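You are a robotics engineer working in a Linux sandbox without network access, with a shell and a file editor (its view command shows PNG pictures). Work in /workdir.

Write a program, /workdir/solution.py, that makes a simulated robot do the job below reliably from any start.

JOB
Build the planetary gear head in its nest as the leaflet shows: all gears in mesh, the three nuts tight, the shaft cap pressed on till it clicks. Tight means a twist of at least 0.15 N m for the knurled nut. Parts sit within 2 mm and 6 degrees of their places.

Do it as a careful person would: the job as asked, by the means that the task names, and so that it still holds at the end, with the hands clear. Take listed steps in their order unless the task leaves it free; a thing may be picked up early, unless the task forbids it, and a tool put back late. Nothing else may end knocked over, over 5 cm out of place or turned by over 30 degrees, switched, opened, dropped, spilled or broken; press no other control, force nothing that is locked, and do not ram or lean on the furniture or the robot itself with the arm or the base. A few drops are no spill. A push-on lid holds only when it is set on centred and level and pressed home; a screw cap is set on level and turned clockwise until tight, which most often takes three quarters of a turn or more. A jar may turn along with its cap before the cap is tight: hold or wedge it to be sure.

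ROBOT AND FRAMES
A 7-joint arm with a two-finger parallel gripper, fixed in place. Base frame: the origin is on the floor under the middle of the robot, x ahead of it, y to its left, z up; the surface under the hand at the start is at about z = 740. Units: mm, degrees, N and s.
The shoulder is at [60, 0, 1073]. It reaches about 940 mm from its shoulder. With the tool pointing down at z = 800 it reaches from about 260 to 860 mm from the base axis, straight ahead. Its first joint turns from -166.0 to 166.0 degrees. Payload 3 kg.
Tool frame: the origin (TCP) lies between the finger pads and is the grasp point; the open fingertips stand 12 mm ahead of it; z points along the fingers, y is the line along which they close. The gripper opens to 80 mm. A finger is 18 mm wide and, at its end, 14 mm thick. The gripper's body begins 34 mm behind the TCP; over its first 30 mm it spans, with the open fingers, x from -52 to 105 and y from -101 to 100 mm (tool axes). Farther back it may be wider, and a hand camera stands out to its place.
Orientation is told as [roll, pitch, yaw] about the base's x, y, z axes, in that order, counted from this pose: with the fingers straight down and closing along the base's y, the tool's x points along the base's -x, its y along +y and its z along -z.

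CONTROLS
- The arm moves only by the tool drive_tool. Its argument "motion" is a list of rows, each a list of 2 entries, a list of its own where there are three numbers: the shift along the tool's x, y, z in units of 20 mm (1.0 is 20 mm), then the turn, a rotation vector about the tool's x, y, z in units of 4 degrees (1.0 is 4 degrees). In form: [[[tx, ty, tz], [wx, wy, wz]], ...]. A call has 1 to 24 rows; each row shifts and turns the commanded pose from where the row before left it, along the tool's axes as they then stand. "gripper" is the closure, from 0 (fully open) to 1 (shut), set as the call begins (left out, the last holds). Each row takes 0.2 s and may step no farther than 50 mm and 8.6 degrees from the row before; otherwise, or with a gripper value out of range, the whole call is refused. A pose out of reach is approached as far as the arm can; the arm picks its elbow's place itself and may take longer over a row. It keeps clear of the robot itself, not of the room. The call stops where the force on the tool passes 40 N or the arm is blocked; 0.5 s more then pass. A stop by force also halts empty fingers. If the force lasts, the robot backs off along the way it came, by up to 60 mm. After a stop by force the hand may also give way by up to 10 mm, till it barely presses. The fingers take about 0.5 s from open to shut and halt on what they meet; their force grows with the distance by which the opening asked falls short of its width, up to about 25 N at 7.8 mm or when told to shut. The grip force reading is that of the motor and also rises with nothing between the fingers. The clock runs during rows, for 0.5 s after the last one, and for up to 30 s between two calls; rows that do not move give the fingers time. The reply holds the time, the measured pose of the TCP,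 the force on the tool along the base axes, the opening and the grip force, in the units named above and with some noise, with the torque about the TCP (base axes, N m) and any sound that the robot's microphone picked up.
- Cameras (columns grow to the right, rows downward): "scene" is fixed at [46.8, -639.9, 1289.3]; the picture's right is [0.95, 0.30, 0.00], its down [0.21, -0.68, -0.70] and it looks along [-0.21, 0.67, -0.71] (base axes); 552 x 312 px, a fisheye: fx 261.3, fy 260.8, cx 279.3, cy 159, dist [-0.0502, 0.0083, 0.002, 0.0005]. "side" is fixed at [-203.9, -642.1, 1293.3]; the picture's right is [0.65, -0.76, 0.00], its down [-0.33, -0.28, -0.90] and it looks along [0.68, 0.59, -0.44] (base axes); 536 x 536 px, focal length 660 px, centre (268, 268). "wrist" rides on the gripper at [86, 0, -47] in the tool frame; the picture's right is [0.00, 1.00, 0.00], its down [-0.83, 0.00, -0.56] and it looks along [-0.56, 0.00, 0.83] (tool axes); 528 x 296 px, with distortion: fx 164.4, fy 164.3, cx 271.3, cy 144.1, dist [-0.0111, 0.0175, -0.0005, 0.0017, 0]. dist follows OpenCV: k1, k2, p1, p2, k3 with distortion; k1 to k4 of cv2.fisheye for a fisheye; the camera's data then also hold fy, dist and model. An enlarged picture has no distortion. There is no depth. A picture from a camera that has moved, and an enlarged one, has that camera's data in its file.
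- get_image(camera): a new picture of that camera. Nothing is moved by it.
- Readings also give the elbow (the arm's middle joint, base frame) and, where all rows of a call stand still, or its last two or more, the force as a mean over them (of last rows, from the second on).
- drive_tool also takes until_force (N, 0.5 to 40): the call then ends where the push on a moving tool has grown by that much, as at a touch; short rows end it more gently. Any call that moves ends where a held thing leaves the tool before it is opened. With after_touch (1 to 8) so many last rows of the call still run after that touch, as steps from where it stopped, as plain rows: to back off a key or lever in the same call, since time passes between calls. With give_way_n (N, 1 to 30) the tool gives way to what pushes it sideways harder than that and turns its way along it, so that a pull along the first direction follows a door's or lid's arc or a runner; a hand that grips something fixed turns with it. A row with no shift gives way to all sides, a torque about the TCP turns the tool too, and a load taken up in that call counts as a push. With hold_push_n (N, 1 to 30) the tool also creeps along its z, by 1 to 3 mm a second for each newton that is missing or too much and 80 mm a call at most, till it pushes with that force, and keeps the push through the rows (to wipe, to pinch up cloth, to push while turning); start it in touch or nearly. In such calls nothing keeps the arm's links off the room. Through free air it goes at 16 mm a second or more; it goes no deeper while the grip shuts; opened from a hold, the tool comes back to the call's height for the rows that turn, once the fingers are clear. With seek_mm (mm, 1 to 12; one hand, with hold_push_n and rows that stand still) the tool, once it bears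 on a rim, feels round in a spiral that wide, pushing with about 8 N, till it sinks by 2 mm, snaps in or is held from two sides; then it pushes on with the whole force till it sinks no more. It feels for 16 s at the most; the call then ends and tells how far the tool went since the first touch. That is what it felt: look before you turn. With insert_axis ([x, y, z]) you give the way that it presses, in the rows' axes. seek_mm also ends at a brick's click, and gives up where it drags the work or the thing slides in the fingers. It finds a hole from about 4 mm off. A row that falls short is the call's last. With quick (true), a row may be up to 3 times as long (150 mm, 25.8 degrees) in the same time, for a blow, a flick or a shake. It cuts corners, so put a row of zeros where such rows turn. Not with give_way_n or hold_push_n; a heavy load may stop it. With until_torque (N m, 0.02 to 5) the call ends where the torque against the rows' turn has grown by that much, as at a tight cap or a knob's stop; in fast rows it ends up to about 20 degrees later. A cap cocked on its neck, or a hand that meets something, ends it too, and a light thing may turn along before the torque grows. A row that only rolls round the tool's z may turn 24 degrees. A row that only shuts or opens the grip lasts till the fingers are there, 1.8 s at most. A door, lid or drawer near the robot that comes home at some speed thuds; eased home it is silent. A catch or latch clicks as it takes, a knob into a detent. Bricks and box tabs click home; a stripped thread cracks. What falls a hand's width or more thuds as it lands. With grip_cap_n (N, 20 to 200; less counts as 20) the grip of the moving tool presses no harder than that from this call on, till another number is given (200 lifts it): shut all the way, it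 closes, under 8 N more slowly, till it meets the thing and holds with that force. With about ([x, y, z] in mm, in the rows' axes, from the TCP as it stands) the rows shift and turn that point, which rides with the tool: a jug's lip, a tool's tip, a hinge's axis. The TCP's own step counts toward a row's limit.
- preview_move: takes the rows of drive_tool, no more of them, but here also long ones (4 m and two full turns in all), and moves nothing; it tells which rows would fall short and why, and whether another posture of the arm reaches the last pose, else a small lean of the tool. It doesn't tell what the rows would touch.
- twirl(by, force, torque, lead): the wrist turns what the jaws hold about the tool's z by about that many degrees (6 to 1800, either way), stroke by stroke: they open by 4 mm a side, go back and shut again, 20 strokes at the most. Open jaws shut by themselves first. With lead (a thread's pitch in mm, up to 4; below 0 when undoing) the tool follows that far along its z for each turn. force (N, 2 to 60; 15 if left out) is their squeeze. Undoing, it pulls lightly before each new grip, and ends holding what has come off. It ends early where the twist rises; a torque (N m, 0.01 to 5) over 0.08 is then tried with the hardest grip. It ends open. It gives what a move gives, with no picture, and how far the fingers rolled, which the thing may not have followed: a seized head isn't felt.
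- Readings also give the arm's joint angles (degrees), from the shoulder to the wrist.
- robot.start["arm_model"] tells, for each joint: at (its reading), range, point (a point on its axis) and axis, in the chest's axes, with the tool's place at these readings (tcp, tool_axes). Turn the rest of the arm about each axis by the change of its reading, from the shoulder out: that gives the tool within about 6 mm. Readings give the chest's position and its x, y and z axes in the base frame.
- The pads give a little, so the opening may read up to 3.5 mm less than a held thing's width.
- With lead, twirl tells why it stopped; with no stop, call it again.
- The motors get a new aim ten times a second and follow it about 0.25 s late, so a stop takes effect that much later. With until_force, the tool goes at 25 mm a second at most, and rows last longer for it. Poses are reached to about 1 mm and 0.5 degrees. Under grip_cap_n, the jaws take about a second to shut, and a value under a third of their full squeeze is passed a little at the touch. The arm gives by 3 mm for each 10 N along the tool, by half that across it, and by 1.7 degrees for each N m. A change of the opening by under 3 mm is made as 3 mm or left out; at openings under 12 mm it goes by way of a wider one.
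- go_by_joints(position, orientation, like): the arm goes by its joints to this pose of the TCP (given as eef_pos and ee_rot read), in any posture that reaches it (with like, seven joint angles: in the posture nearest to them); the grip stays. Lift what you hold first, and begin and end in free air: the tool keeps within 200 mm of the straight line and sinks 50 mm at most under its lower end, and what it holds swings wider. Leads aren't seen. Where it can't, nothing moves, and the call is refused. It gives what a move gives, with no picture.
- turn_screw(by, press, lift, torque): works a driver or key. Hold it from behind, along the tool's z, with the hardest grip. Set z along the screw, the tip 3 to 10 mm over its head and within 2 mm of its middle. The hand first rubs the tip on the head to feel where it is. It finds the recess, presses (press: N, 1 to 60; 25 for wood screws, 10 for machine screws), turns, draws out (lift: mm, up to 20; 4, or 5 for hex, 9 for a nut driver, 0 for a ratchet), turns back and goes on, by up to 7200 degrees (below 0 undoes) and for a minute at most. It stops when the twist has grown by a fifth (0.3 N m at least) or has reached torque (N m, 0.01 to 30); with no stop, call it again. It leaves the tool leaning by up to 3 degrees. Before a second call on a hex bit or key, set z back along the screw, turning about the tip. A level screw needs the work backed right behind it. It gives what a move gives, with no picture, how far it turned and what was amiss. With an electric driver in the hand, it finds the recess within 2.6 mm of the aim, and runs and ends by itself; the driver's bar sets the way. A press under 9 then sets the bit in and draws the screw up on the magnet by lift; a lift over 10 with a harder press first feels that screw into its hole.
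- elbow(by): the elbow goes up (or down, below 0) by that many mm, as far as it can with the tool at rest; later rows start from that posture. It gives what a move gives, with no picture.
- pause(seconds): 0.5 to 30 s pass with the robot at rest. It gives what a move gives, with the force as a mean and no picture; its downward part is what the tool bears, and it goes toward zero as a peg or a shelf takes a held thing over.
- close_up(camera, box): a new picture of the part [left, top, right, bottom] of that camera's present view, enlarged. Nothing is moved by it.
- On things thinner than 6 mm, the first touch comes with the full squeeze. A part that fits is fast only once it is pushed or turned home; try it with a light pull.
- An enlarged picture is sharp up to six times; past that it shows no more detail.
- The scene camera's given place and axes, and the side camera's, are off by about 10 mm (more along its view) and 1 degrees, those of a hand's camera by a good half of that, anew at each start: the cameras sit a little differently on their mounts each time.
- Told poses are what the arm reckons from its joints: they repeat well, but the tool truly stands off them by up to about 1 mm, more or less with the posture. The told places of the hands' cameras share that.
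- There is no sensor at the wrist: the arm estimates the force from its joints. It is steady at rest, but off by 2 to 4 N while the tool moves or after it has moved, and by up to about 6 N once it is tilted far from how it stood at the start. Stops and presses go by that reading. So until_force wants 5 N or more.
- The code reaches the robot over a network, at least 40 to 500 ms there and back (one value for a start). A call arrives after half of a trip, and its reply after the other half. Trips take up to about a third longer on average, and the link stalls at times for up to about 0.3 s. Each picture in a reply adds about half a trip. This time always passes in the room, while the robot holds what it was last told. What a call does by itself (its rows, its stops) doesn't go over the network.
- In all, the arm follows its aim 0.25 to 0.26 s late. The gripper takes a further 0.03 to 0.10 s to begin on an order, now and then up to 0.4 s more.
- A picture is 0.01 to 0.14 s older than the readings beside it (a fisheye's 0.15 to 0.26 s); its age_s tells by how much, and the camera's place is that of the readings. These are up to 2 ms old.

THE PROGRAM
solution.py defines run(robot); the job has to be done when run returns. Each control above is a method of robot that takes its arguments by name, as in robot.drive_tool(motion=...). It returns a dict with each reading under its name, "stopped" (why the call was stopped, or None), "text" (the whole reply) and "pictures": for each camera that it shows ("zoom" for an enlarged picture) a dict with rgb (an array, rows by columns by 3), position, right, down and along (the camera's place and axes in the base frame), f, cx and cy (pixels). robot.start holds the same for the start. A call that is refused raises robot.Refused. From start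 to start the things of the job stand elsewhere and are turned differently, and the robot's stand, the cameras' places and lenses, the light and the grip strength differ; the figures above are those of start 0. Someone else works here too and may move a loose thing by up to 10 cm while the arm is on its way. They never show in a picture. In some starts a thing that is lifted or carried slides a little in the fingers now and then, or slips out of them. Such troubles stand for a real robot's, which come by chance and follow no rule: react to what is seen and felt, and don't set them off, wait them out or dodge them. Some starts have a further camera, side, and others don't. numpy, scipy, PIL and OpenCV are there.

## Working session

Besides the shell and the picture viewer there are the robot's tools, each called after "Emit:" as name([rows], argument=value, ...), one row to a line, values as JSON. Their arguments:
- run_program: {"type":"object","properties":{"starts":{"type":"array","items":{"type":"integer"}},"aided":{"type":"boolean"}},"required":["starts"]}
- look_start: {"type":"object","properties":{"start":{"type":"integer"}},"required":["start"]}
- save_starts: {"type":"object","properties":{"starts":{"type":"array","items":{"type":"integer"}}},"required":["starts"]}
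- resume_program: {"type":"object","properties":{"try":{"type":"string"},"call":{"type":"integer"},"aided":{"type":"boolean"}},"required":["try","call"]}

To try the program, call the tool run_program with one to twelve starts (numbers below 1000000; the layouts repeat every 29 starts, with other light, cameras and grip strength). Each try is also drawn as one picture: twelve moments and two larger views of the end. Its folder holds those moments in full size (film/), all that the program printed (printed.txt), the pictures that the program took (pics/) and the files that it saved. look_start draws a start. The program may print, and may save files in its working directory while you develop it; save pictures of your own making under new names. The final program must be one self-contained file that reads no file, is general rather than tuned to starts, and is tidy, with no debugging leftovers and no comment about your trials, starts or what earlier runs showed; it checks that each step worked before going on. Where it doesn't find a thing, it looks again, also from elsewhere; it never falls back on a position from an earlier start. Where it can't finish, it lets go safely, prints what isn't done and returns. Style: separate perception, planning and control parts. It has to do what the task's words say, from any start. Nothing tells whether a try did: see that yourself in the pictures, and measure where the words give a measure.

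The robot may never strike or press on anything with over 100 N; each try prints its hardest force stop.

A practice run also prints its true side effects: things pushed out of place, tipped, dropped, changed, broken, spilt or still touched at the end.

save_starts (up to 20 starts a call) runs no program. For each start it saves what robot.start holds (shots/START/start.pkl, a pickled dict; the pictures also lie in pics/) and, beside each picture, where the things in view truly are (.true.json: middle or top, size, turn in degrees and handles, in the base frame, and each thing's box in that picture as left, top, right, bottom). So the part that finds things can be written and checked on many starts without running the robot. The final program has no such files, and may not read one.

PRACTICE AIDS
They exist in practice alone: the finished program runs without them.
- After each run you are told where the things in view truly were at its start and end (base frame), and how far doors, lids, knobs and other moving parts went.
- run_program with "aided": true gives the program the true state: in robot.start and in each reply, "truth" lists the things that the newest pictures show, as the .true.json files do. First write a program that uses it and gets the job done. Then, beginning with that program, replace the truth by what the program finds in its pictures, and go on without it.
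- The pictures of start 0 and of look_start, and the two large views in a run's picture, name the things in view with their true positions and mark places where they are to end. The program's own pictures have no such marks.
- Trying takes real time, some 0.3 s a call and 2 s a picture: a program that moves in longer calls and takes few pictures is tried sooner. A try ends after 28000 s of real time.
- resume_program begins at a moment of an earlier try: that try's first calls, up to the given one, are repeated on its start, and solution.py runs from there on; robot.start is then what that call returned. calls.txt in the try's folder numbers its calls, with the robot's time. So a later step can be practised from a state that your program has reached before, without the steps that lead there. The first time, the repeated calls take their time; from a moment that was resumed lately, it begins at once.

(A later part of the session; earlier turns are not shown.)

```bash
cd /workdir && cat src/00_head.py src/10_shapes.py src/15_bench.py
```

```text
"""Builds the planetary gear head in its nest, in the order of the leaflet.

The file has five parts: geometry, the shapes of the parts, perception, planning and control;
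the job at its end ties them together. Units are mm, degrees and N. Poses are 4 x 4 matrices.
"""
import re
from contextlib import suppress
from dataclasses import dataclass, field, replace
from functools import cache, cached_property
from itertools import product

import cv2
import numpy as np
from scipy import ndimage
from scipy.optimize import least_squares
from scipy.spatial.transform import Rotation


class Trouble(Exception):
    """A step did not work out; the text says what is amiss."""


class Dropped(Trouble):
    """The part has slipped out of the fingers."""


class Lost(Trouble):
    """A thing is nowhere to be seen, so that it is no use to try again."""


# ======================================================================================
# Geometry
# ======================================================================================

TOOL_DOWN = np.diag([-1.0, 1.0, -1.0])
UP = np.array([0.0, 0.0, 1.0])


def rotation(vector):
    """The matrix of a rotation vector in degrees."""
    return cv2.Rodrigues(np.radians(np.asarray(vector, float)))[0]


def rotation_vector(matrix):
    return Rotation.from_matrix(matrix).as_rotvec(degrees=True)


def pose(position=(0, 0, 0), axes=np.eye(3)):
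    result = np.eye(4)
    result[:3, :3], result[:3, 3] = axes, position
    return result


def upright(position, yaw=0.0):
    return pose(position, rotation([0, 0, yaw]))


def tool_pose(position, heading, lean=0.0):
    """The tool with its camera looking along `heading`, the fingers leaning that way by `lean`."""
    return pose(position, rotation([0, 0, heading]) @ rotation([0, -lean, 0]) @ TOOL_DOWN)


def inverse(frame):
    return pose(-frame[:3, :3].T @ frame[:3, 3], frame[:3, :3].T)


def transform(frame, points):
    return np.asarray(points, float) @ frame[:3, :3].T + frame[:3, 3]


def shifted(frame, shift):
    return pose(frame[:3, 3] + shift, frame[:3, :3])


def raised(frame, height):
    return shifted(frame, height * UP)


def bearing_of(vector):
    return float(np.degrees(np.arctan2(vector[1], vector[0])))


def direction(angle):
    """The level unit vectors at these angles from the x axis."""
    angle = np.radians(angle)
    return np.stack([np.cos(angle), np.sin(angle), np.zeros_like(angle)], -1)


def yaw_of(frame):
    return bearing_of(frame[:3, 0])


def heading_of(tool):
    return bearing_of(tool[:3, 1]) - 90


def tilt_of(frame):
    """The angle between a frame's z axis and the upward vertical."""
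    return float(np.degrees(np.arccos(np.clip(frame[2, 2], -1, 1))))


def wrap(angle, period=360.0):
    return (angle + period / 2) % period - period / 2


def level_distance(a, b):
    return float(np.hypot(a[0] - b[0], a[1] - b[1]))


def unit(vectors):
    return vectors / np.maximum(np.linalg.norm(vectors, axis=-1, keepdims=True), 1e-9)


# ======================================================================================
# The shapes of the parts (each in its own frame: z along its axis, zero at its foot)
# ======================================================================================

STUD_CIRCLE, STUD_TOP, STUD_PITCH = 44.5, 72.5, 1.0
UPPER_HUB_TOP = 76.0
PIN_CIRCLE = 20.25
NEST_TOP, NEST_RADIUS = 34.0, 56.0
PLATE_TOP, PLATE_HALF = 6.0, 67.0
PLANET_TEETH, SUN_TEETH, RING_TEETH = 15, 12, 42
PALE = ("matt", "shiny")


@dataclass(eq=False)
class Shape:
    name: str
    colours: tuple
    rims: list                                  # circular edges: x, y, z, radius
    solids: list                                # tubes: x, y, bottom, top, bore radius, radius
    shafts: list = field(default_factory=list)  # cylinders seen in outline: x, y, bottom, top, radius
    period: int = 0                             # it looks the same after this turn; 0 if round
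    rests: tuple = (0,)                         # the tilts at which it comes to rest on a table
    reversible: bool = False                    # either of its faces may be the upper one

    @property
    def keyed(self):
        """Whether its outline tells how it is turned."""
        return self.period >= 120

    @property
    def radius(self):
        return max(np.hypot(s[0], s[1]) + s[5] for s in self.solids)

    @property
    def height(self):
        return max(s[3] for s in self.solids)

    def lowest(self, axes):
        """The height of the lowest point over the shape's origin, when it is turned so."""
        return min(axes[2] @ (x, y, z) - radius * np.hypot(*axes[2, :2])
                   for x, y, bottom, top, _, radius in self.solids for z in (bottom, top))

    @cached_property
    def weight_heights(self):
        """For each whole degree of tilt, how high its centre of mass is when it touches a table."""
        volumes = [(radius ** 2 - bore ** 2) * (top - bottom) for _, _, bottom, top, bore, radius in self.solids]
        centre = np.average([(solid[2] + solid[3]) / 2 for solid in self.solids], weights=volumes)
        return [centre * np.cos(np.radians(tilt)) - self.lowest(tilted(tilt)) for tilt in range(181)]

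    def falls_to(self, tilt):
        """The rest that it finds when it is let go on a table at that tilt."""
        tilt, heights = int(np.clip(round(tilt), 0, 180)), self.weight_heights
        while (lower := min((tilt, max(tilt - 1, 0), min(tilt + 1, 180)), key=heights.__getitem__)) != tilt:
            tilt = lower
        return min(self.rests, key=lambda rest: abs(rest - tilt))


def tilted(tilt):
    """The axes of a shape that is tilted towards x; lying, it has one of its three lugs or pins on top."""
    return rotation([0, tilt, 0]) @ rotation([0, 0, 180 if 0 < tilt < 180 else 0])


def both_faces(height, *rims):
    """Rims of the upper face, given by depth and radius, and their like on the lower face."""
    return [(z, radius) for depth, radius in rims for z in (height - depth, depth)]


def centred(*rows):
    return [(0.0, 0.0, *row) for row in rows]


def around(circle, *rows, count=3, phase=0.0):
    """The rows repeated at even steps round a circle."""
    places = circle * direction(phase + np.arange(count) * 360 / count)
    return [(x, y, *row) for x, y, _ in places for row in rows]


def nest_shape():
    pins = [dict(phase=side * 13.8) for side in (-1, 1)]
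    return Shape(
        "nest", ("blue",),
        rims=(around(83.44, (6.9, 4.0), count=4, phase=45) + centred((33.0, 56.0), (32.6, 6.3))
              + [rim for pin in pins for rim in around(45.77, (39.4, 3.0), **pin)]),
        solids=(centred((PLATE_TOP, NEST_TOP, 6.3, NEST_RADIUS), (0, PLATE_TOP, 0, PLATE_HALF))
                + around(60, (0, PLATE_TOP, 0, 26), count=4, phase=45)
                + around(81, (0, PLATE_TOP, 0, 12), count=4, phase=45)
                + [solid for pin in pins for solid in around(45.77, (34, 39.4, 0, 3), **pin)]),
        period=360)


def flange_shape(name, colours, studs):
    lug_rims = [(7.7, 7.5)] + ([(STUD_TOP, 1.5)] if studs else [(8.0, 4.3), (7.0, 3.1)])
    return Shape(
        name, colours,
        rims=(centred((7.7, 38), (0.5, 38), (18, 19.5), (18, 17.2), (17, 16.2), (11, 16.2))
              + around(STUD_CIRCLE, *lug_rims)),
        solids=(centred((0, 8, 7.5, 38), (8, 17.6, 16.2, 20))
                + around(STUD_CIRCLE, (0, 8, 0 if studs else 3.1, 7.5))
                + (around(STUD_CIRCLE, (8, STUD_TOP, 0, 3)) if studs else [])),
        shafts=around(STUD_CIRCLE, (12, 68, 2.9)) if studs else [],
        period=120, rests=(0, 101) if studs else (0, 90, 180))


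def ring_shape(name, colours, height):
    return Shape(
        name, colours,
        rims=(centred(*both_faces(height, (0.3, 38), (0, 33.4)))
              + around(STUD_CIRCLE, *both_faces(height, (0.3, 7.5), (0, 4.3), (1, 3.1)))),
        solids=(centred((0, height, 33.4, 38), (2, height - 2, 31, 34))
                + around(STUD_CIRCLE, (0, height, 3.1, 7.5))),
        shafts=centred((1, height - 1, 38)) + around(STUD_CIRCLE, (1, height - 1, 7.5)),
        period=120, rests=(0, 90), reversible=True)


def carrier_shape(name, colours, plate, foot_radius, shaft, rests):
    return Shape(
        name, colours,
        rims=(centred((plate, 27.4), (plate - 0.6, 28), (plate - 5.2, 28))
              + around(PIN_CIRCLE, (plate + 11.6, 1.8), (plate + 10.4, 3), (plate, 3))
              + centred((0, 4.7 if shaft else 7.1))),
        solids=(centred((plate - 5.5, plate - 0.6, 0, 28), (plate - 0.6, plate, 0, 27.4),
                        (0, plate - 5, 0, foot_radius))
                + around(PIN_CIRCLE, (plate, plate + 10.4, 0, 3), (plate, plate + 11.6, 0, 1.8))),
        shafts=around(PIN_CIRCLE, (plate + 1, plate + 10, 3)) + (centred((1, plate - 6, 6)) if shaft else []),
        period=120, rests=rests)


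def planet_shape(name, colours):
    return Shape(
        name, colours,
        rims=centred(*both_faces(12, (0, 9.35), (0, 3.9), (0.8, 3.05))),
        solids=centred((0.8, 11.2, 3.05, 9.35), (0, 12, 3.9, 9.35), (2, 10, 9, 11.5)),
        period=360 // PLANET_TEETH, rests=(0, 90), reversible=True)


NEST = nest_shape()
OUTPUT_FLANGE = flange_shape("output flange", PALE, studs=True)
INPUT_FLANGE = flange_shape("input flange", ("blue",), studs=False)
TALL_RING = ring_shape("tall ring gear", ("black",), 31.0)
SHORT_RING = ring_shape("short ring gear", PALE, 19.0)
OUTPUT_CARRIER = carrier_shape("output carrier", PALE, 52.3, 6.0, shaft=True, rests=(0, 65, 180))
STAGE_CARRIER = carrier_shape("stage carrier", ("golden",), 17.6, 10.5, shaft=False, rests=(0, 36, 90, 180))
STEEL_PLANET = planet_shape("steel planet gear", ("shiny",))
NYLON_PLANET = planet_shape("nylon planet gear", ("matt",))
BEARING = Shape("bearing", ("partly blue",),
                rims=centred(*both_faces(9.8, (0.1, 13.05), (0.1, 8.25), (0.6, 16), (0.6, 6))),
                solids=centred((0.6, 9.2, 6, 16), (0, 9.8, 7, 15)),
                shafts=centred((1, 9, 16)),
                rests=(0, 90), reversible=True)
PINION = Shape("input pinion", ("black", *PALE),
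               rims=centred((47.2, 4.55), (46, 5.8), (12, 5.8)),
               solids=centred((0, 11, 0, 10.5), (11, 46, 0, 5.8), (46, 47.2, 0, 4.55)),
               shafts=centred((13, 45, 5.8)),
               rests=(0, 97))
NUT = Shape("knurled nut", ("golden",),
            rims=centred((16, 9.25), (15.8, 3.1), (6.2, 9.6), (0.2, 6.5), (0.2, 3.1)),
            solids=centred((0, 6, 3, 6.5), (6, 15, 3, 10), (15, 16, 3.1, 9.25)),
            shafts=centred((7.5, 14.5, 9.9), (0.5, 5.5, 6.5)),
            rests=(0, 60, 90, 180))
CAP = Shape("shaft cap", ("golden",),
            rims=centred((13.7, 7.26), (12.45, 8.54), (0, 8.54), (0, 6.3)),
            solids=centred((0, 11, 6, 8.54), (11, 12.45, 0, 8.54), (12.45, 13.7, 0, 7.26)),
            shafts=centred((1, 11.5, 8.54)),
            rests=(0, 90, 180))
HOLDER = Shape("holder", PALE,
               rims=centred((52.2, 14.5), (52.2, 7.4), (51.1, 6.3)) + around(25, (6.2, 4), count=2),
               solids=(centred((0, 52.2, 6.3, 14.5)) + around(13, (0, 6, 0, 18.5), count=2)
                       + around(27.3, (0, 6, 0, 7.5), count=2, phase=26)
                       + around(27.3, (0, 6, 0, 7.5), count=2, phase=-26)),
               shafts=centred((8, 51, 14.5)),
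               period=180)
PINS = Shape("carrier's pins", PALE,
             rims=around(PIN_CIRCLE, (11.6, 1.8), (10.4, 3), (0, 3)),
             solids=around(PIN_CIRCLE, (0, 10.4, 0, 3), (10.4, 11.6, 0, 1.8)),
             shafts=around(PIN_CIRCLE, (1, 10, 3)),
             period=120)


@dataclass(eq=False)
class Thing:
    shape: Shape
    frame: np.ndarray

    @property
    def position(self):
        return self.frame[:3, 3]

    @property
    def middle(self):
        return transform(self.frame, self.shape.height / 2 * UP)

    @property
    def floor(self):
        """The height of its lowest point."""
        return self.position[2] + self.shape.lowest(self.frame[:3, :3])

    @property
    def top(self):
        """The height of its highest point."""
        return self.position[2] - self.shape.lowest(-self.frame[:3, :3])

    def reversed(self):
        return Thing(self.shape, self.frame @ pose(self.shape.height * UP, rotation([180, 0, 0])))

    def hull(self, margin=0.0):
        """Points round its foot and its top."""
        ring = (self.shape.radius + margin) * direction(np.arange(0, 360, 30))
        return transform(self.frame, np.concatenate([ring, ring + self.shape.height * UP]))

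    def circles(self):
        """For each of its solids, points round the solid's two ends."""
        ring = direction(np.arange(0, 360, 15))
        return [transform(self.frame, [[x, y, z] + radius * ring for z in (bottom, top)])
                for x, y, bottom, top, _, radius in self.shape.solids]

    def points(self):
        return np.concatenate(self.circles()).reshape(-1, 3)


# ======================================================================================
# The bench: what is known to stand where
# ======================================================================================

FAR = 30.0
LEAFLET_LEAN, LEAFLET_HEIGHT, LEAFLET_DEPTH = 25.0, 285.0, 230.0
WALL_BEHIND_NEST, WALL_HEIGHT = 520.0, 520.0
TABLE_FRONT, TABLE_HALF_WIDTH = 205.0, 640.0
BLOCK_MARGIN = 8.0


class Block:
    """A convex solid that stands on the table, given by its faces: outward normal and offset."""

    def __init__(self, frame, faces):
        faces = np.array(faces, float)
        self.normals = faces[:, :3] @ frame[:3, :3].T
        self.offsets = faces[:, 3] + self.normals @ frame[:3, 3]

    def gap(self, points):
        return float((points @ self.normals.T - self.offsets).max(1).min())

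    def headroom(self, points, margin):
        outside = points @ self.normals.T - self.offsets - margin
        roofs = self.normals[:, 2] > 0.1
        over = outside[np.all(outside[:, ~roofs] < 0, 1)]
        return float((over[:, roofs] / self.normals[roofs, 2]).max(1).min(initial=FAR))

    def hides(self, points, eye, margin):
        rates = (points - eye) @ self.normals.T
        shares = (self.offsets + margin - self.normals @ eye) / np.where(np.abs(rates) < 1e-6, 1e-6, rates)
        enters, leaves = np.where(rates < 0, shares, 0).max(-1), np.where(rates >= 0, shares, 1).min(-1)
        return enters < np.minimum(leaves, 1)


def leaflet_block(foot, half_width):
    """The leaflet on its stand; `foot` is the middle of its front edge, with x pointing back."""
    lean = np.radians(LEAFLET_LEAN)
    return Block(foot, [(-np.cos(lean), 0, np.sin(lean), 0), (0, 0, 1, LEAFLET_HEIGHT), (1, 0, 0, LEAFLET_DEPTH),
                        (0, 1, 0, half_width), (0, -1, 0, half_width)])


def wall_block(nest):
    return Block(nest, [(-1, 0, 0, -WALL_BEHIND_NEST), (0, 0, 1, WALL_HEIGHT)])


def columns_of(things):
    """The things as upright tubes that stand on the table: x, y, top, bore radius, radius."""
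    columns = []
    for thing in things:
        slope = np.sin(np.radians(tilt_of(thing.frame)))
        for x, y, bottom, top, bore, radius in thing.shape.solids:
            if slope < 0.1:
                ends = transform(thing.frame, [[x, y, bottom], [x, y, top]])
                columns.append((*ends[1, :2], ends[:, 2].max() + slope * radius, bore if bore > 10 else -FAR, radius))
                continue
            rim = max(radius - 6, 0) * direction(np.arange(0, 360, 15 if radius > 6 else 360))
            for z in np.linspace(top, bottom, 2 + int((top - bottom) / 6)):
                columns += [(*point[:2], point[2] + slope * min(radius, 6), -FAR, min(radius, 6))
                            for point in transform(thing.frame, np.concatenate([rim, rim / 2]) + [x, y, z])]
    return np.array(columns).reshape(-1, 5)


class Obstacles:
    """Measures how far points are from things and blocks. Nothing can be passed from below."""

    def __init__(self, things, blocks=(), block_margin=BLOCK_MARGIN):
        self.columns, self.blocks, self.block_margin = columns_of(things), blocks, block_margin

    def offsets(self, points):
        """For the points and the columns near each other: the gaps sideways and upwards."""
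        points = points[points[:, 2] < self.columns[:, 2].max(initial=0) + FAR]
        low, high = points[:, :2].min(0, initial=1e4) - FAR, points[:, :2].max(0, initial=-1e4) + FAR
        middles, radii = self.columns[:, :2], self.columns[:, 4:]
        x, y, top, bore, radius = self.columns[np.all((middles + radii > low) & (middles - radii < high), 1)].T
        out = np.hypot(points[:, :1] - x, points[:, 1:2] - y)
        return np.maximum(out - radius, bore - out), points[:, 2:] - top

    def gap(self, points):
        aside, above = self.offsets(points)
        gaps = np.where((aside > 0) & (above > 0), np.hypot(aside, above), np.maximum(aside, above))
        return min([float(gaps.min(initial=FAR))] + [block.gap(points) - self.block_margin for block in self.blocks])

    def headroom(self, points, margin):
        """How far the points can sink till they meet something that is within the margin sideways."""
        aside, above = self.offsets(points)
        return min([float(above[aside < margin].min(initial=FAR))]
                   + [block.headroom(points, margin + self.block_margin) for block in self.blocks])


@dataclass
class Bench:
    table: float = 740.0
    nest: np.ndarray = None
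    blocks: list = field(default_factory=list)
    fixed: list = field(default_factory=list)    # the nest, the holder and the parts built in
    loose: list = field(default_factory=list)    # the parts seen lying about
    wanted: list = field(default_factory=list)   # the shapes of all parts not yet built in
    mishaps: list = field(default_factory=list)  # tool poses at which the present step has gone wrong

    @property
    def base(self):
        """The frame of the gear head, at the foot of its output flange."""
        return raised(self.nest, NEST_TOP)

    @property
    def loose_top(self):
        """No loose part reaches above this, wherever it has been moved."""
        return self.table + max([shape.height for shape in self.wanted] + [20.0]) + 6

    def spans(self, points):
        """Whether the points lie over the table."""
        local = transform(inverse(self.nest), points)
        return (local[..., 0] > -TABLE_FRONT) & (np.abs(local[..., 1]) < TABLE_HALF_WIDTH)

    def neighbours(self, thing):
        """The other things that are near enough to hide a part of it."""
        return [other for other in self.fixed + self.loose
                if other is not thing and level_distance(other.middle, thing.middle) < 90 + other.shape.radius]

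    def mishaps_at(self, tool):
        """How often it has gone wrong with the hand at about that pose, or straight above it."""
        return sum(level_distance(tool[:3, 3], other[:3, 3]) < 25
                   and np.linalg.norm(rotation_vector(tool[:3, :3].T @ other[:3, :3])) < 14 for other in self.mishaps)

    def obstacles(self, without=None, cramped=False):
        things = [thing for thing in self.fixed + self.loose if thing is not without]
        return Obstacles(things, self.blocks, 0.0 if cramped else BLOCK_MARGIN)
```

```bash
cd /workdir && cat src/20_view.py src/30_camera.py
```

```text
# ======================================================================================
# Perception: pictures, and the fitting of shapes to their edges
# ======================================================================================

FINGERTIP, FULL_OPENING = 12.0, 80.0
CAMERA_ON_TOOL = np.array([86.0, 0.0, -47.0])
CAMERA_AXES = np.array([[0, 1, 0], [-0.83, 0, -0.56], [-0.56, 0, 0.83]]).T


def hand_boxes(opening):
    """The hand as boxes in the tool frame: x, y and z ranges."""
    inner = opening / 2
    fingers = [((-9.5, 9.5), (inner, inner + 14), (-10, FINGERTIP)),
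               ((-10.5, 10.5), (inner + 7, inner + 20), (-20, -8)),
               ((-11, 11), (inner + 10, inner + 27), (-34, -18))]
    mirrored = [(x, (-y[1], -y[0]), z) for x, y, z in fingers]
    return fingers + mirrored + [((-19, 19), (-102, 102), (-50, -34)),
                                 ((-24, 24), (-104, 104), (-75, -50)),
                                 ((-32, 32), (-104, 104), (-130, -75)),
                                 ((-53, -24), (-22, 22), (-110, -56)),
                                 ((66, 108), (-17, 17), (-80, -34)),
                                 ((24, 90), (-8, 8), (-115, -62))]


class View:
    """A picture of the wrist camera. `mount` corrects the told camera: a shift and a turn."""

    def __init__(self, picture, tool, opening, mount):
        self.rgb = picture["rgb"]
        self.tool, self.opening = tool, opening
        self.focal = np.array([picture["f"], picture.get("fy", picture["f"])])
        self.centre = np.array([picture["cx"], picture["cy"]]) - 0.5
        self.lens = picture.get("dist")
        left, _, right = np.linalg.svd(np.array([picture[k] for k in ("right", "down", "along")]).T)
        self.told = pose(picture["position"], left @ right)
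        self.tone = cv2.GaussianBlur(np.sqrt(self.rgb.astype(np.float32) * 255 + 1000), (0, 0), 0.8)
        self.set_mount(mount)

    def set_mount(self, mount):
        self.camera = self.told @ pose(mount[:3], rotation(mount[3:]))
        self.eye = self.camera[:3, 3]

    @cached_property
    def tints(self):
        """For each pixel, on a log scale: red over green, blue over green, and green."""
        logs = np.log(cv2.GaussianBlur(self.rgb.astype(np.float32), (0, 0), 0.7) + 8)
        return np.dstack([logs[..., 0] - logs[..., 1], logs[..., 2] - logs[..., 1], logs[..., 1]])

    @cached_property
    def slopes(self):
        """For each pixel, how clearly an edge passes through it and how that edge runs."""
        along_x, along_y = (cv2.Sobel(self.tone, cv2.CV_32F, *order, scale=1 / 8) for order in ((1, 0), (0, 1)))
        xx, yy, xy = (along_x ** 2).sum(2), (along_y ** 2).sum(2), (along_x * along_y).sum(2)
        return np.dstack([xx - yy, 2 * xy]) / (xx + yy + 30.0)[..., None]

    def project(self, points):
        local = (points - self.eye) @ self.camera[:3, :3]
        flat = local[..., :2] / np.maximum(local[..., 2:], 1.0)
        return self.centre + self.focal * (flat if self.lens is None else flat * self.stretch(flat))

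    def stretch(self, flat):
        square = np.minimum((flat ** 2).sum(-1, keepdims=True), 4.0)
        return 1 + self.lens[0] * square + self.lens[1] * square ** 2

    def ground(self, pixels, height):
        """Where the rays through the pixels meet a level plane."""
        flat = seen = (pixels - self.centre) / self.focal
        for _ in range(0 if self.lens is None else 5):
            flat = seen / self.stretch(flat)
        rays = np.concatenate([flat, np.ones_like(flat[..., :1])], -1) @ self.camera[:3, :3].T
        return self.eye + rays * (height - self.eye[2]) / np.minimum(rays[..., 2:], -0.05)

    def pixels(self):
        height, width = self.rgb.shape[:2]
        return np.dstack(np.meshgrid(np.arange(width), np.arange(height))).astype(float)

    def scale_at(self, point):
        """Pixels per mm at that point."""
        return self.focal[0] / np.linalg.norm(point - self.eye)

    def contains(self, pixels, margin=1):
        height, width = self.rgb.shape[:2]
        return np.all((pixels >= margin) & (pixels <= np.array([width, height]) - 1 - margin), -1)

    def sample(self, image, pixels):
        grid = pixels.reshape(-1, pixels.shape[-2], 2).astype(np.float32)
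        values = cv2.remap(image, grid, None, cv2.INTER_LINEAR, borderMode=cv2.BORDER_REPLICATE)
        return values.reshape(pixels.shape[:-1] + image.shape[2:])

    def behind_fingers(self, points, margin=0.6):
        to_tool = inverse(self.tool)
        eye = transform(to_tool, self.eye)
        ray = transform(to_tool, points) - eye
        ray = np.where(np.abs(ray) < 1e-6, 1e-6, ray)
        hidden = np.zeros(points.shape[:-1], bool)
        for box in hand_boxes(self.opening)[:7]:
            low, high = np.array(box).T + [[-margin], [margin]]
            first, second = (low - eye) / ray, (high - eye) / ray
            enters, leaves = np.minimum(first, second).max(-1), np.maximum(first, second).min(-1)
            hidden |= (enters < leaves) & (enters < 1) & (leaves > 0)
        return hidden

    def shows(self, points):
        return self.contains(self.project(points)) & ~self.behind_fingers(points)


RAY_STEPS = np.concatenate([np.arange(0.4, 4, 0.4), np.arange(4, 20, 1.2), np.arange(20, 110, 3.0)])


def behind_solids(solids, points, eye, slack=0.35):
    """Which points the solids hide from the eye; all in the solids' frame."""
    rays = points[:, None] + unit(eye - points)[:, None] * RAY_STEPS[:, None]
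    hidden = np.zeros(len(points), bool)
    for x, y, bottom, top, bore, radius in solids:
        out = np.hypot(rays[..., 0] - x, rays[..., 1] - y)
        inside = (rays[..., 2] > bottom + slack) & (rays[..., 2] < top - slack) & (out < radius - slack)
        hidden |= (inside & (out > bore + slack if bore else True)).any(1)
    return hidden


def outline(shape, frame, view, blockers=()):
    """Points on the edges of the shape that the view can see, and the edges' directions there."""
    eye = transform(inverse(frame), view.eye)
    points, tangents = [], []
    for x, y, z, radius in shape.rims:
        count = int(np.clip(8 + 3.2 * radius, 14, 96))
        angles = (np.arange(count) + 0.5) * 360 / count
        points.append([x, y, z] + radius * direction(angles))
        tangents.append(direction(angles + 90))
    for x, y, bottom, top, radius in shape.shafts:
        towards = np.array([eye[0] - x, eye[1] - y])
        if np.linalg.norm(towards) > 1.3 * radius:
            spread = np.degrees(np.arccos(radius / np.linalg.norm(towards)))
            for side in (-1, 1):
                foot = [x, y, 0] + radius * direction(bearing_of(towards) + side * spread)
                heights = np.linspace(bottom, top, int(np.clip((top - bottom) / 1.2, 2, 16)))
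                points.append(foot + heights[:, None] * UP)
                tangents.append(np.tile(UP, (len(heights), 1)))
    points, tangents = np.concatenate(points), np.concatenate(tangents)
    world = transform(frame, points)
    keep = view.shows(world) & ~behind_solids(shape.solids, points, eye)
    for other in blockers:
        to_other = inverse(other.frame)
        keep &= ~behind_solids(other.shape.solids, transform(to_other, world), transform(to_other, view.eye))
    return points[keep], tangents[keep]


def edge_normals(view, frame, points, tangents):
    """Where the points lie in the picture, and the directions across their edges."""
    pixels = view.project(transform(frame, points))
    along = unit(view.project(transform(frame, points + 0.1 * tangents)) - pixels)
    return pixels, along[..., ::-1] * [1, -1]


def find_edges(view, pixels, normals, reach):
    """The offset along each normal of the best edge within reach, and that edge's strength."""
    steps = np.arange(-reach - 1.5, reach + 1.51, 0.5)
    profile = view.sample(view.tone, pixels[:, None] + steps[:, None] * normals[:, None])
    slope, steps = np.linalg.norm(profile[:, 2:] - profile[:, :-2], axis=-1), steps[1:-1]
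    before, middle, after = slope[:, :-2], slope[:, 1:-1], slope[:, 2:]
    peaks = (middle >= before) & (middle > after)
    merit = np.sqrt(middle) * peaks * np.exp(-0.5 * (steps[1:-1] / reach) ** 2)
    best = (np.arange(len(pixels)), merit.argmax(1))
    curve = np.minimum(before[best] - 2 * middle[best] + after[best], -1e-6)
    offset = steps[1:-1][best[1]] + 0.25 * (before[best] - after[best]) / curve
    found = merit[best] > 0
    return np.where(found, offset, 0), middle[best] * found


def edge_weight(strength):
    return np.clip((strength - 2.0) / 8.0, 0, 1)


def search(shape, guesses, view, shifts, blur_mm, blockers=()):
    """Tries every guessed pose at every shift. Gives (score, pose) for each guess, best first."""
    edges = cv2.GaussianBlur(view.slopes, (0, 0), max(0.6, blur_mm * view.scale_at(guesses[0][:3, 3])))
    results = []
    for guess in guesses:
        points, tangents = outline(shape, guess, view, blockers)
        if len(points) < 12:
            continue
        normals = edge_normals(view, guess, points, tangents)[1]
        wanted = np.stack([normals[:, 0] ** 2 - normals[:, 1] ** 2, 2 * normals.prod(1)], -1)
        pixels = view.project(transform(guess, points) + shifts[:, None])
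        scores = ((view.sample(edges, pixels) * wanted).sum(-1) * view.contains(pixels)).mean(1)
        results.append((float(scores.max()), shifted(guess, shifts[scores.argmax()])))
    return sorted(results, key=lambda result: -result[0])


def shift_grid(reach, step, first=(1, 0, 0), second=(0, 1, 0)):
    steps = np.arange(-round(reach / step), round(reach / step) + 1) * step
    a, b = (grid.ravel() for grid in np.meshgrid(steps, steps))
    keep = np.hypot(a, b) <= reach + step / 2
    return a[keep, None] * np.array(first, float) + b[keep, None] * np.array(second, float)


def match_edges(shape, frame, view, reach_mm, blockers=()):
    """Pairs the shape's visible edge points with edges of the picture."""
    points, tangents = outline(shape, frame, view, blockers)
    if not len(points):
        return points, np.zeros((0, 2)), np.zeros((0, 2)), np.zeros(0)
    pixels, normals = edge_normals(view, frame, points, tangents)
    offset, strength = find_edges(view, pixels, normals, max(1.2, reach_mm * view.scale_at(frame[:3, 3])))
    return points, pixels + offset[:, None] * normals, normals, edge_weight(strength)


def edge_errors(frame, view, match):
    points, targets, normals, _ = match
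    return ((view.project(transform(frame, points)) - targets) * normals).sum(1)


def agreement(shape, frame, views, blockers=()):
    """The share of the shape's visible edge points that lie on an edge of the pictures."""
    hits = []
    for view in views:
        match = match_edges(shape, frame, view, 0.3, blockers)
        allowed = max(0.8, 0.22 * view.scale_at(frame[:3, 3]))
        hits.append(match[3] * (np.abs(edge_errors(frame, view, match)) < allowed))
    hits = np.concatenate(hits)
    return float(hits.sum() / max(len(hits), 25))


def refine(shape, frame, views, freedom, axes=np.eye(3), blockers=(), reaches=(1.2, 0.7, 0.4, 0.3, 0.3)):
    """Moves a pose onto the edges in the views. `freedom` tells how far it is expected to be off:
    three shifts and three turns along `axes`, about the middle of the shape's top."""
    freedom = np.maximum(np.asarray(freedom, float), 1e-6)
    pivot = pose(transform(frame, [0, 0, shape.height]), axes)
    rest = inverse(pivot) @ frame

    def moved(change):
        return pivot @ pose(change[:3], rotation(change[3:])) @ rest

    change = np.zeros(6)
    for reach in reaches:
        matches = [match_edges(shape, moved(change), view, reach, blockers) for view in views]
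        weight = np.concatenate([match[3] for match in matches])
        scale = np.concatenate([np.full(len(match[3]), view.scale_at(pivot[:3, 3]))
                                for view, match in zip(views, matches)])
        spread = np.maximum(0.35 * reach, 0.4 / scale)

        def errors(change):
            frame = moved(change)
            return np.concatenate([edge_errors(frame, *pair) for pair in zip(views, matches)]) / scale

        now = errors(change)
        slopes = np.stack([(errors(change + 0.01 * step) - now) / 0.01 for step in np.eye(6)], 1)
        step = np.zeros(6)
        for _ in range(6):
            trust = weight / (1 + ((now + slopes @ step) / spread) ** 2) / 0.5 ** 2
            step = -np.linalg.solve(slopes.T * trust @ slopes + np.diag(freedom ** -2),
                                    slopes.T @ (trust * now) + change / freedom ** 2)
        change = change + step
    return moved(change)


def calibrate(views, nest, mount):
    """Finds the camera's true mount and the nest's place together, from views of the nest.
    The nest's height is taken as given."""
    def nest_at(values):
        return upright([values[6], values[7], nest[2, 3]], values[8])

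    values = np.concatenate([mount, nest[:2, 3], [yaw_of(nest)]])
    spread = 3.0
    for round_ in range(5):
        matches = []
        for view in views:
            view.set_mount(values[:6])
            seen = nest_at(values)
            if round_ < 2:
                reach, depths = (18, range(-30, 31, 5)) if round_ == 0 else (4, [0])
                guesses = [shifted(seen, depth * view.camera[:3, 2]) for depth in depths]
                seen = search(NEST, guesses, view, shift_grid(reach, 1.0), 0.8)[0][1]
                seen = refine(NEST, seen, [view], [3, 3, 6, 1, 1, 2], reaches=(2.5, 2, 1.5, 1, 0.7))
            matches.append(match_edges(NEST, seen, view, 0.8 if round_ < 3 else 0.5))

        def errors(values):
            parts = [values[:3] / 20, values[3:6] / 2]
            for view, match in zip(views, matches):
                view.set_mount(values[:6])
                parts.append(edge_errors(nest_at(values), view, match) * match[3])
            return np.concatenate(parts)

        values = least_squares(errors, values, loss="soft_l1", f_scale=spread, max_nfev=12).x
        spread = max(0.3, spread / 3)
    for view in views:
        view.set_mount(values[:6])
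    return values[:6], nest_at(values)



class Camera:
    """Takes the pictures of the wrist camera."""
    SHARPEST = 6.0

    def __init__(self, robot, arm):
        self.robot, self.arm = robot, arm
        self.mount = np.zeros(6)
        self.model = self.whole()
        self.on_tool = inverse(arm.tool) @ self.model.told

    def view_of(self, picture):
        return View(picture, self.arm.tool, self.arm.opening, self.mount)

    def whole(self):
        return self.view_of(self.robot.get_image(camera="wrist")["pictures"]["wrist"])

    def part(self, box):
        reply = self.robot.close_up(camera="wrist", box=[float(side) for side in box])
        return self.view_of(reply["pictures"]["zoom"])

    def framing(self, points):
        """An enlarged picture that just holds the points."""
        self.model.told = self.arm.tool @ self.on_tool
        self.model.set_mount(self.mount)
        size = np.array(self.model.rgb.shape[1::-1], float)
        pixels = np.clip(self.model.project(points), 0, size)
        low, high = pixels.min(0), pixels.max(0)
        half = size / 2 * np.clip(((high - low) / size).max(), 1 / self.SHARPEST, 0.9)
        middle = np.clip((low + high) / 2, half, size - half)
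        return self.part([*(middle - half), *(middle + half)])
```

```bash
cd /workdir && cat src/25_find.py src/27_identify.py
```

```text
# ======================================================================================
# Perception: finding the nest, the leaflet and the parts on the green mat
# ======================================================================================

def plan_grid(frame, xs, ys):
    """A grid of points in a frame's level plane; rows run along its x."""
    x, y = np.meshgrid(xs, ys, indexing="ij")
    return transform(frame, np.dstack([x, y, np.zeros_like(x)]))


def from_above(view, mask, grid):
    """A mask of the picture, laid onto the grid."""
    return (view.sample(mask.astype(np.float32), view.project(grid)) > 0.5) & view.shows(grid)


def is_blue(tints):
    return (tints[..., 1] - tints[..., 0] > 0.6) & (tints[..., 1] > 0.1)


def spot_nest(view, table):
    """The place where a disc of the nest's size is bluest, if it is mostly blue."""
    steps = np.arange(-700.0, 700.0, 4.0)
    grid = plan_grid(upright([*view.eye[:2], table + NEST_TOP]), steps, steps)
    disc = cv2.getStructuringElement(cv2.MORPH_ELLIPSE, (29, 29)).astype(np.float32)
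    share = cv2.filter2D(from_above(view, is_blue(view.tints), grid).astype(np.float32), -1, disc / disc.sum())
    if share.max() < 0.62:
        return None
    return grid[np.unravel_index(share.argmax(), share.shape)] - NEST_TOP * UP


def fit_nest(view, spot):
    """The pose of the nest near that spot, or None. The camera may be well off along its line of sight."""
    guesses = [upright(spot + nearer * unit(view.eye - spot), yaw)
               for yaw, nearer in product(range(0, 360, 5), range(-26, 27, 13))]
    fits = [refine(NEST, nest, [view], [5, 5, 8, 1, 1, 3], reaches=(3, 2, 1.5, 1, 0.7))
            for _, nest in search(NEST, guesses, view, shift_grid(28, 2.0), 1.5)[:6]]
    nest = max(fits, key=lambda fit: agreement(NEST, fit, [view]), default=None)
    if nest is None or agreement(NEST, nest, [view]) < 0.45:
        return None
    along = view.camera[:3, 2]
    return upright(nest[:3, 3] + along * (spot[2] - nest[2, 3]) / along[2], yaw_of(nest))


def mat_colour(view, nest):
    """The mat's colour, taken from a ring round the nest."""
    distance = np.linalg.norm(view.ground(view.pixels(), nest[2, 3]) - nest[:3, 3], axis=-1)
    return np.median(view.tints[(distance > 100) & (distance < 190)], axis=0)


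def off_mat(view, mat, sheen=0.0):
    """How surely each pixel shows something else than the mat, from 0 to 1."""
    red, blue, _ = np.moveaxis(view.tints - mat, 2, 0)
    return np.clip(np.maximum(red - 0.13 - 0.7 * sheen, blue - 0.22) / 0.14, 0, 1).astype(np.float32)


def find_leaflet(view, mat, nest):
    """The leaflet's stand, from the near edge of the large pale patch behind the nest."""
    step = 2.0
    xs, ys = np.arange(110, 480, step), np.arange(-420, 420, step)
    patch = from_above(view, off_mat(view, mat) > 0.5, plan_grid(nest, xs, ys))
    patch = cv2.morphologyEx(ndimage.binary_fill_holes(patch).astype(np.uint8), cv2.MORPH_OPEN, np.ones((9, 9)))
    seen = patch.any(0)
    starts = patch[1:] > patch[:-1]
    edge = np.array([(xs[row + 1], ys[column]) for row, column in np.argwhere(starts & seen)]).reshape(-1, 2)
    best = np.zeros(len(edge), bool)
    for angle in np.arange(-30, 30.1, 0.5):
        along = edge @ direction(angle)[:2]
        counts, bins = np.histogram(along, np.arange(0, 700, 2.0))
        near = np.abs(along - bins[ndimage.uniform_filter1d(counts, 3).argmax()] - 1) < 3.5
        best = near if near.sum() > best.sum() else best
    if best.sum() * step < 200:
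        return None
    slope, offset = np.polyfit(edge[best, 1], edge[best, 0], 1)
    foot = nest @ upright([offset, 0, 0], -np.degrees(np.arctan(slope)))
    ys = np.arange(-450, 450, step)
    face = plan_grid(foot @ pose(axes=rotation([0, LEAFLET_LEAN - 90, 0])), np.arange(14.0, 32.0, 2.0), ys)
    strip = from_above(view, off_mat(view, mat) > 0.5, face).mean(0) > 0.5
    runs, _ = ndimage.label(strip)
    ends = ys[runs == np.bincount(runs[strip]).argmax()][[0, -1]]
    half_width = (ends[1] - ends[0]) / 2
    return (foot @ upright([0, ends.mean(), 0]), half_width) if 150 < half_width < 330 else None


def paint(mask, thing, project):
    """Draws the outline of a thing, filled, into a mask."""
    def fill(points, value):
        cv2.fillConvexPoly(mask, cv2.convexHull(np.round(points * 8).astype(np.int32)), value, shift=3)

    for (*_, bore, radius), ends in zip(thing.shape.solids, thing.circles()):
        pixels = np.clip(project(ends), -2000, 3000)
        fill(pixels.reshape(-1, 2), 1)
        if bore > 20:
            middles = pixels.mean(1, keepdims=True)
            holes = (middles + (pixels - middles) * bore / radius).astype(np.float32)
            area, hole = cv2.intersectConvexConvex(*holes)
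            if area > 0:
                fill(hole.reshape(-1, 2), 0)
    return mask


def silhouette(view, things, margin=0.0):
    """Where the things are in the picture, widened by so many mm."""
    covered = np.zeros(view.rgb.shape[:2], bool)
    for thing in things:
        if (thing.middle - view.eye) @ view.camera[:3, 2] > thing.shape.radius:
            mask = paint(np.zeros(covered.shape, np.uint8), thing, view.project)
            if mask.any():
                width = margin * view.scale_at(thing.middle) + (1.5 if margin else 0)
                covered |= cv2.distanceTransform(1 - mask, cv2.DIST_L2, 3) <= width
    return covered


def nest_pixels(view, mat, nest):
    """The pixels that show the nest itself: its blue disc and its dark plate."""
    corners = (PLATE_HALF + 3) * np.sqrt(2) * direction(np.arange(45, 360, 90))
    plate = np.zeros(view.rgb.shape[:2], np.uint8)
    pixels = view.project(transform(nest, np.concatenate([corners, corners + PLATE_TOP * UP])))
    cv2.fillConvexPoly(plate, cv2.convexHull(np.round(np.clip(pixels, -2000, 3000)).astype(np.int32)), 1)
    within = silhouette(view, [Thing(NEST, nest)], 3.0) | plate.astype(bool)
    blue = ndimage.binary_dilation(is_blue(view.tints), iterations=2)
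    on_mat = off_mat(view, mat) < 0.2
    dark = view.tints[..., 2] < (np.median(view.tints[on_mat][:, 2]) if on_mat.any() else mat[2]) - 0.05
    return within & (blue | dark & (view.tints[..., 1] - mat[1] > -0.2))


def sheen_of(view, mat, table):
    """How much paler than elsewhere the mat is about each pixel, where it mirrors a lamp."""
    shrink = min(1.0, 0.1 / view.scale_at(view.ground(view.pixels().mean((0, 1)), table)))
    paler = cv2.resize(view.tints[..., 0] - mat[0], None, fx=shrink, fy=shrink, interpolation=cv2.INTER_AREA)
    paler = np.clip(ndimage.grey_opening(paler, size=11), 0, 0.18).astype(np.float32)
    return cv2.resize(paler, view.rgb.shape[1::-1], interpolation=cv2.INTER_LINEAR)


def unexplained(view, mat, bench, things):
    """For each pixel, from 0 to 1, how surely it shows something that is neither mat nor nest; and
    which pixels tell nothing, since the fingers, the leaflet, the wall or these things are there."""
    ground = view.ground(view.pixels(), bench.table)
    hidden = view.behind_fingers(ground, 2.5) | silhouette(view, [t for t in things if t.shape is not NEST], 3.0)
    for block in bench.blocks:
        hidden |= block.hides(ground, view.eye, 6.0)
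    return off_mat(view, mat, sheen_of(view, mat, bench.table)) * ~nest_pixels(view, mat, bench.nest), hidden


def vanished(view, mat, bench):
    """The loose things whose places are in plain view and show only the mat."""
    strange, hidden = unexplained(view, mat, bench, bench.fixed)
    gone = []
    for thing in bench.loose:
        if view.shows(thing.hull()).all() and unit(view.eye - thing.middle)[2] > 0.65:
            within = silhouette(view, [thing])
            if within.any() and np.mean(hidden[within]) < 0.1 and np.mean(strange[within]) < 0.12:
                gone.append(thing)
    return gone


def new_patches(view, mat, bench, widest_angle):
    """The patches of a part's size that nothing known explains, as points on the table; the largest first."""
    strange, hidden = unexplained(view, mat, bench, bench.fixed + bench.loose)
    labels, _ = ndimage.label(ndimage.binary_closing((strange > 0.5) & ~hidden, np.ones((3, 3))), np.ones((3, 3)))
    patches = []
    for index, box in enumerate(ndimage.find_objects(labels)):
        pixels = np.argwhere(labels[box] == index + 1)[:, ::-1] + [box[1].start, box[0].start]
        points = view.ground(pixels.astype(float), bench.table)
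        middle = points.mean(0)
        cell = np.cross(*(view.ground(pixels.mean(0) + np.eye(2), bench.table)
                          - view.ground(pixels.mean(0), bench.table)))
        area = len(pixels) * abs(cell[2])
        angle = np.degrees(np.arccos(unit(view.eye - middle)[2]))
        whole = view.contains(pixels).all() and np.ptp(points, axis=0).max() < 330
        if whole and area > 90 and angle < widest_angle and bench.spans(middle):
            patches.append((area, points))
    return [points for _, points in sorted(patches, key=lambda patch: -patch[0])]


LEAST_LIKENESS, LEAST_AGREEMENT, PLAIN_AGREEMENT = 0.24, 0.25, 0.55


def resting_pose(shape, tilt, yaw, point):
    """The shape at rest on a level surface, with its middle over the point."""
    axes = rotation([0, 0, yaw]) @ tilted(tilt)
    return pose(point - axes[:, 2] * shape.height / 2 * [1, 1, 0] - shape.lowest(axes) * UP, axes)


def resting_poses(shape, tilt, point):
    """The ways in which the shape rests at that tilt that look different."""
    if 0 < tilt < 180:
        yaws = range(0, 180 if shape.reversible else 360, 15 if shape.radius + shape.height < 40 else 5)
    else:
        yaws = range(0, shape.period, 8) if shape.keyed else [0]
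    return [resting_pose(shape, tilt, yaw, point) for yaw in yaws]


def best_cover(shape, frames, view, evidence):
    """Shifts each pose to where its outline covers the most of the evidence.
    Gives (pixels covered, pose) for each, best first."""
    shrink = min(1.0, 12 / (shape.radius + shape.height / 2) / view.scale_at(frames[0][:3, 3]))
    small = cv2.resize(evidence, None, fx=shrink, fy=shrink, interpolation=cv2.INTER_AREA)
    results = []
    for frame in frames:
        thing = Thing(shape, frame)
        corner = view.project(thing.middle) * shrink - 24
        stamp = paint(np.zeros((49, 49), np.uint8), thing, lambda points: view.project(points) * shrink - corner)
        sums = cv2.filter2D(small, -1, stamp.astype(np.float32), borderType=cv2.BORDER_CONSTANT)
        pixel = (np.array(np.unravel_index(sums.argmax(), sums.shape)[::-1]) + 0.5) / shrink - 0.5
        results.append((sums.max() / shrink ** 2, shifted(frame, view.ground(pixel, thing.middle[2]) - thing.middle)))
    return sorted(results, key=lambda result: -result[0])


def spins_of(shape, frame):
    """The pose, turned about the shape's own axis to all angles that look different."""
    return [frame @ upright([0, 0, 0], spin) for spin in (range(0, shape.period, 5) if shape.keyed else [0])]


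def lies_tilted(frame):
    return 10 < tilt_of(frame) < 170


def fit_resting(shape, guesses, view, reach, blockers=()):
    """The resting pose near one of the guesses that lies best on the view's edges."""
    found = search(shape, guesses, view, shift_grid(reach, min(0.8, reach / 6)), min(0.5, reach / 8), blockers)
    if not found:
        return None
    frame, spin = found[0][1], 3 * shape.keyed
    if not lies_tilted(frame):
        return refine(shape, frame, [view], [2, 2, 0, 0, 0, spin], blockers=blockers)
    frame = refine(shape, frame, [view], [2, 2, 0, 0, 0, 8], blockers=blockers, reaches=(2, 1.5, 1, 0.7))
    return refine(shape, frame, [view], [1, 1, 1, 2, 2, spin], frame[:3, :3], blockers)


def colour_of(thing, view, mat, strange, hidden, bare):
    """The name of a thing's colour. Shiny parts mirror the mat in their flanks; matt ones do not."""
    within = silhouette(view, [thing]) & ~hidden
    around_it = silhouette(view, [thing], 14.0) & ~silhouette(view, [thing], 4.0) & bare
    if (within & (strange > 0.5)).sum() < 20:
        return None
    tints = view.tints - (np.median(view.tints[around_it], 0) if around_it.any() else mat)
    reds, blues, greens = tints[within & (strange > 0.5)].T
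    if np.mean(blues - reds > 0.1) > 0.15:
        return "blue" if np.mean(blues - reds > 0.1) > 0.75 else "partly blue"
    if np.median(blues) < -0.1:
        return "golden"
    if np.median(greens) < -0.3:
        return "black"
    low, high = np.percentile(tints[within][:, 0], [15, 75])
    slant = np.degrees(np.arccos(unit(view.eye - thing.middle)[2]))
    return "matt" if low > np.interp(slant, [0, 12, 45], [0.57, 0.71, 0.76]) * high else "shiny"


def hue_mask(shape, view, mat):
    """The pixels whose hue the shape can have."""
    red, blue, _ = np.moveaxis(view.tints - mat, 2, 0)
    golden, bluish = blue < -0.12, blue - red > 0.1
    return {"golden": golden, "blue": bluish, "partly blue": ~golden}.get(shape.colours[0], ~golden & ~bluish)


def likeness(thing, view, own, hidden):
    """How well a thing's edges and outline match the picture, from 0 to 1; `own` holds the pixels that may be its."""
    within = silhouette(view, [thing]) & ~hidden
    labels, _ = ndimage.label(own & silhouette(view, [thing], 12.0))
    blob = own & np.isin(labels, np.unique(labels[within & own]))
    shared = (within & blob).sum()
    overlap = shared / max(shared + (blob & ~within).sum() + 0.35 * (within & ~blob).sum(), 1)
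    return agreement(thing.shape, thing.frame, [view]) * overlap * min(1.0, 1.3 * view.shows(thing.hull()).mean())


def on_supports(shape, frames, view, nest):
    """Poses that were taken to rest on the table, slid along the line of sight to each level that is there to
    rest on: the table, the nest's plate or its disc. Gives a list of poses for each."""
    middle = Thing(shape, frames[0]).middle
    levels = [frames]
    for height in (PLATE_TOP, NEST_TOP):
        shift = (view.eye - middle) * height / (view.eye - middle)[2]
        x, y, _ = transform(inverse(nest), middle + shift)
        if np.hypot(x, y) < NEST_RADIUS if height == NEST_TOP else max(abs(x), abs(y)) < PLATE_HALF + 3:
            levels.append([shifted(frame, shift) for frame in frames])
    return levels


def identify(view, mat, bench, patch, expected=None):
    """The part that is in view about the patch, a set of points on the table, and not yet known; or None.
    A thing that is expected there is tried in its own pose too."""
    strange, hidden = unexplained(view, mat, bench, bench.fixed + bench.loose)
    bare = (strange < 0.2) & ~hidden & ~nest_pixels(view, mat, bench.nest)
    near = np.zeros(hidden.shape, np.uint8)
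    cv2.fillConvexPoly(near, cv2.convexHull(np.round(view.project(patch)).astype(np.int32)), 1)
    near = cv2.distanceTransform(1 - near, cv2.DIST_L2, 3) < 25 * view.scale_at(patch.mean(0))
    options = []
    for shape in dict.fromkeys(bench.wanted + [HOLDER]):
        own = (strange > 0.5) & hue_mask(shape, view, mat) & ~hidden
        evidence = np.where(own, near, -0.35 * ~hidden).astype(np.float32)
        for tilt in shape.rests:
            covers = best_cover(shape, resting_poses(shape, tilt, patch.mean(0)), view, evidence)
            frames = [frame for _, frame in covers[:max(3, len(covers) // 12) if 0 < tilt < 180 else 1]]
            prior = 1 if tilt == 0 else 0.72 if shape.radius < 20 else 0.85
            levels = on_supports(shape, frames, view, bench.nest)
            if expected and expected.shape is shape and shape.falls_to(tilt_of(expected.frame)) == tilt:
                levels.append([expected.frame])
            options.append((covers[0][0], shape, levels, own, prior))
    enough = max(30, 0.35 * max(option[0] for option in options))
    best, best_score = None, LEAST_LIKENESS
    for _, shape, levels, own, prior in [option for option in options if option[0] > enough]:
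        for guesses in levels:
            frame = fit_resting(shape, [spun for guess in guesses for spun in spins_of(shape, guess)], view, 7.0)
            score = 0 if frame is None else prior * likeness(Thing(shape, frame), view, own, hidden)
            if score > best_score and colour_of(Thing(shape, frame), view, mat, strange, hidden, bare) in shape.colours:
                best, best_score = Thing(shape, frame), score
    return best


def tooth_phase(view, frame):
    """By how much a planet gear's nearest tooth is turned from the x axis of that frame."""
    angles = np.arange(0, 360, 0.5)
    points = transform(frame, 10 * direction(angles) + 11.8 * UP)
    light = view.sample(view.tone, view.project(points)[None])[0][:, [0, 2]].sum(1)
    light -= ndimage.uniform_filter1d(light, len(angles) // PLANET_TEETH, mode="wrap")
    wave = (light * np.exp(1j * np.radians(angles * PLANET_TEETH)))[view.shows(points)].sum()
    return float(np.degrees(np.angle(wave)) / PLANET_TEETH)


def measure(thing, views, blockers):
    """The thing's pose from close views, and how well it agrees with the worst of those that show it."""
    shape, frame = thing.shape, thing.frame
    views = [view for view in views if len(outline(shape, frame, view, blockers)[0]) > 30]
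    if not views:
        return frame, 0.0
    frame = search(shape, [frame], views[-1], shift_grid(3, 0.4), 0.3, blockers)[0][1]
    if lies_tilted(frame):
        freedom, axes = [2, 2, 2, 3, 3, 3 * shape.keyed], frame[:3, :3]
    else:
        freedom, axes = [2, 2, 1.5, 0, 0, 2 * shape.keyed], np.eye(3)
    frame = refine(shape, frame, views, freedom, axes, blockers, reaches=(2, 1.2, 0.7, 0.4, 0.3))
    return frame, min(agreement(shape, frame, [view], blockers) for view in views)


def measure_either_way_up(thing, views, blockers):
    """As `measure`, but also tries the thing upside down, as it looks much the same from straight above."""
    frame, score = measure(thing, views, blockers)
    if 180 in thing.shape.rests and not lies_tilted(frame) and score < PLAIN_AGREEMENT:
        other, other_score = measure(Thing(thing.shape, frame).reversed(), views, blockers)
        if other_score > score + 0.08:
            return other, other_score
    return frame, score


def fit_gripped(thing, pinch, view, blockers):
    """The pose of a thing that the fingers have just shut on, at that height of it, and drawn to their middle."""
    pinched = transform(inverse(view.tool) @ thing.frame, pinch * UP)
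    frame = shifted(thing.frame, -pinched[1] * view.tool[:3, 1])
    freedom = [1.5, 1.5, 0, 0, 0, 3 * (thing.shape.keyed or lies_tilted(frame))]
    return refine(thing.shape, frame, [view], freedom, blockers=blockers, reaches=(1.8, 1.2, 0.7, 0.4, 0.3))


def fit_held(shape, frame, view):
    """The pose of a part in the hand, which may have slid down or swung round the pads since it had this one."""
    axes, pads = view.tool[:3, :3], pose(view.tool[:3, 3] + 7 * view.tool[:3, 2], view.tool[:3, :3])
    still = refine(shape, frame, [view], [0.25, 0.5, 0.25, 0.3, 0.5, 1.0 * shape.keyed], axes)
    swings = [pads @ pose(axes=rotation([0, angle, 0])) @ inverse(pads) @ frame for angle in range(-12, 13, 2)]
    slid = search(shape, swings, view, np.arange(-10, 2.1, 0.3)[:, None] * UP, 0.3)[0][1]
    slid = refine(shape, slid, [view], [0.4, 0.5, 1.5, 0.5, 3, 1.5 * shape.keyed], axes)
    scores = [agreement(shape, option, [view]) for option in (still, slid)]
    return (slid, scores[1]) if scores[1] > scores[0] + 0.06 else (still, scores[0])


def fit_pins(pins, planets, view, blockers):
    """The pose of a carrier's pins, which may have turned; the first so many carry planet gears."""
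    shape = PINS
    for x, y, _ in PIN_CIRCLE * direction(120 * np.arange(planets)):
        shape = replace(shape, rims=shape.rims + [(x, y, *rim[2:]) for rim in STEEL_PLANET.rims],
                        solids=shape.solids + [(x, y, *solid[2:]) for solid in STEEL_PLANET.solids])
    guesses = [pins @ upright([0, 0, 0], turn) for turn in np.arange(-24, 24.1, 1.5)]
    frame = search(shape, guesses, view, shift_grid(0.6, 0.6), 0.4, blockers)[0][1]
    frame = refine(shape, pose(pins[:3, 3], frame[:3, :3]), [view], [0.2, 0.2, 0.3, 0, 0, 2], blockers=blockers)
    return upright([*frame[:2, 3], pins[2, 3]], yaw_of(frame))


def fit_seated(shape, seat, view, highest, blockers):
    """The pose of a part that is on its seat or stuck up to so far above it."""
    turns = range(-20, 21, 2) if shape in (OUTPUT_CARRIER, STAGE_CARRIER) else [0]
    guesses = [seat @ upright([0, 0, 0], turn) for turn in turns]
    fits = []
    for heights in (np.arange(-1.5, 1.6, 0.3), np.arange(2, highest, 0.3)):
        for _, frame in search(shape, guesses, view, heights[:, None] * UP, 0.3, blockers)[:1]:
            frame = refine(shape, frame, [view], [0.4, 0.4, 1.5, 1, 1, 2 * shape.keyed], blockers=blockers)
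            fits.append((agreement(shape, frame, [view], blockers), frame))
    score, frame = max(fits, key=lambda fit: fit[0], default=(0.0, seat))
    return frame, score
```

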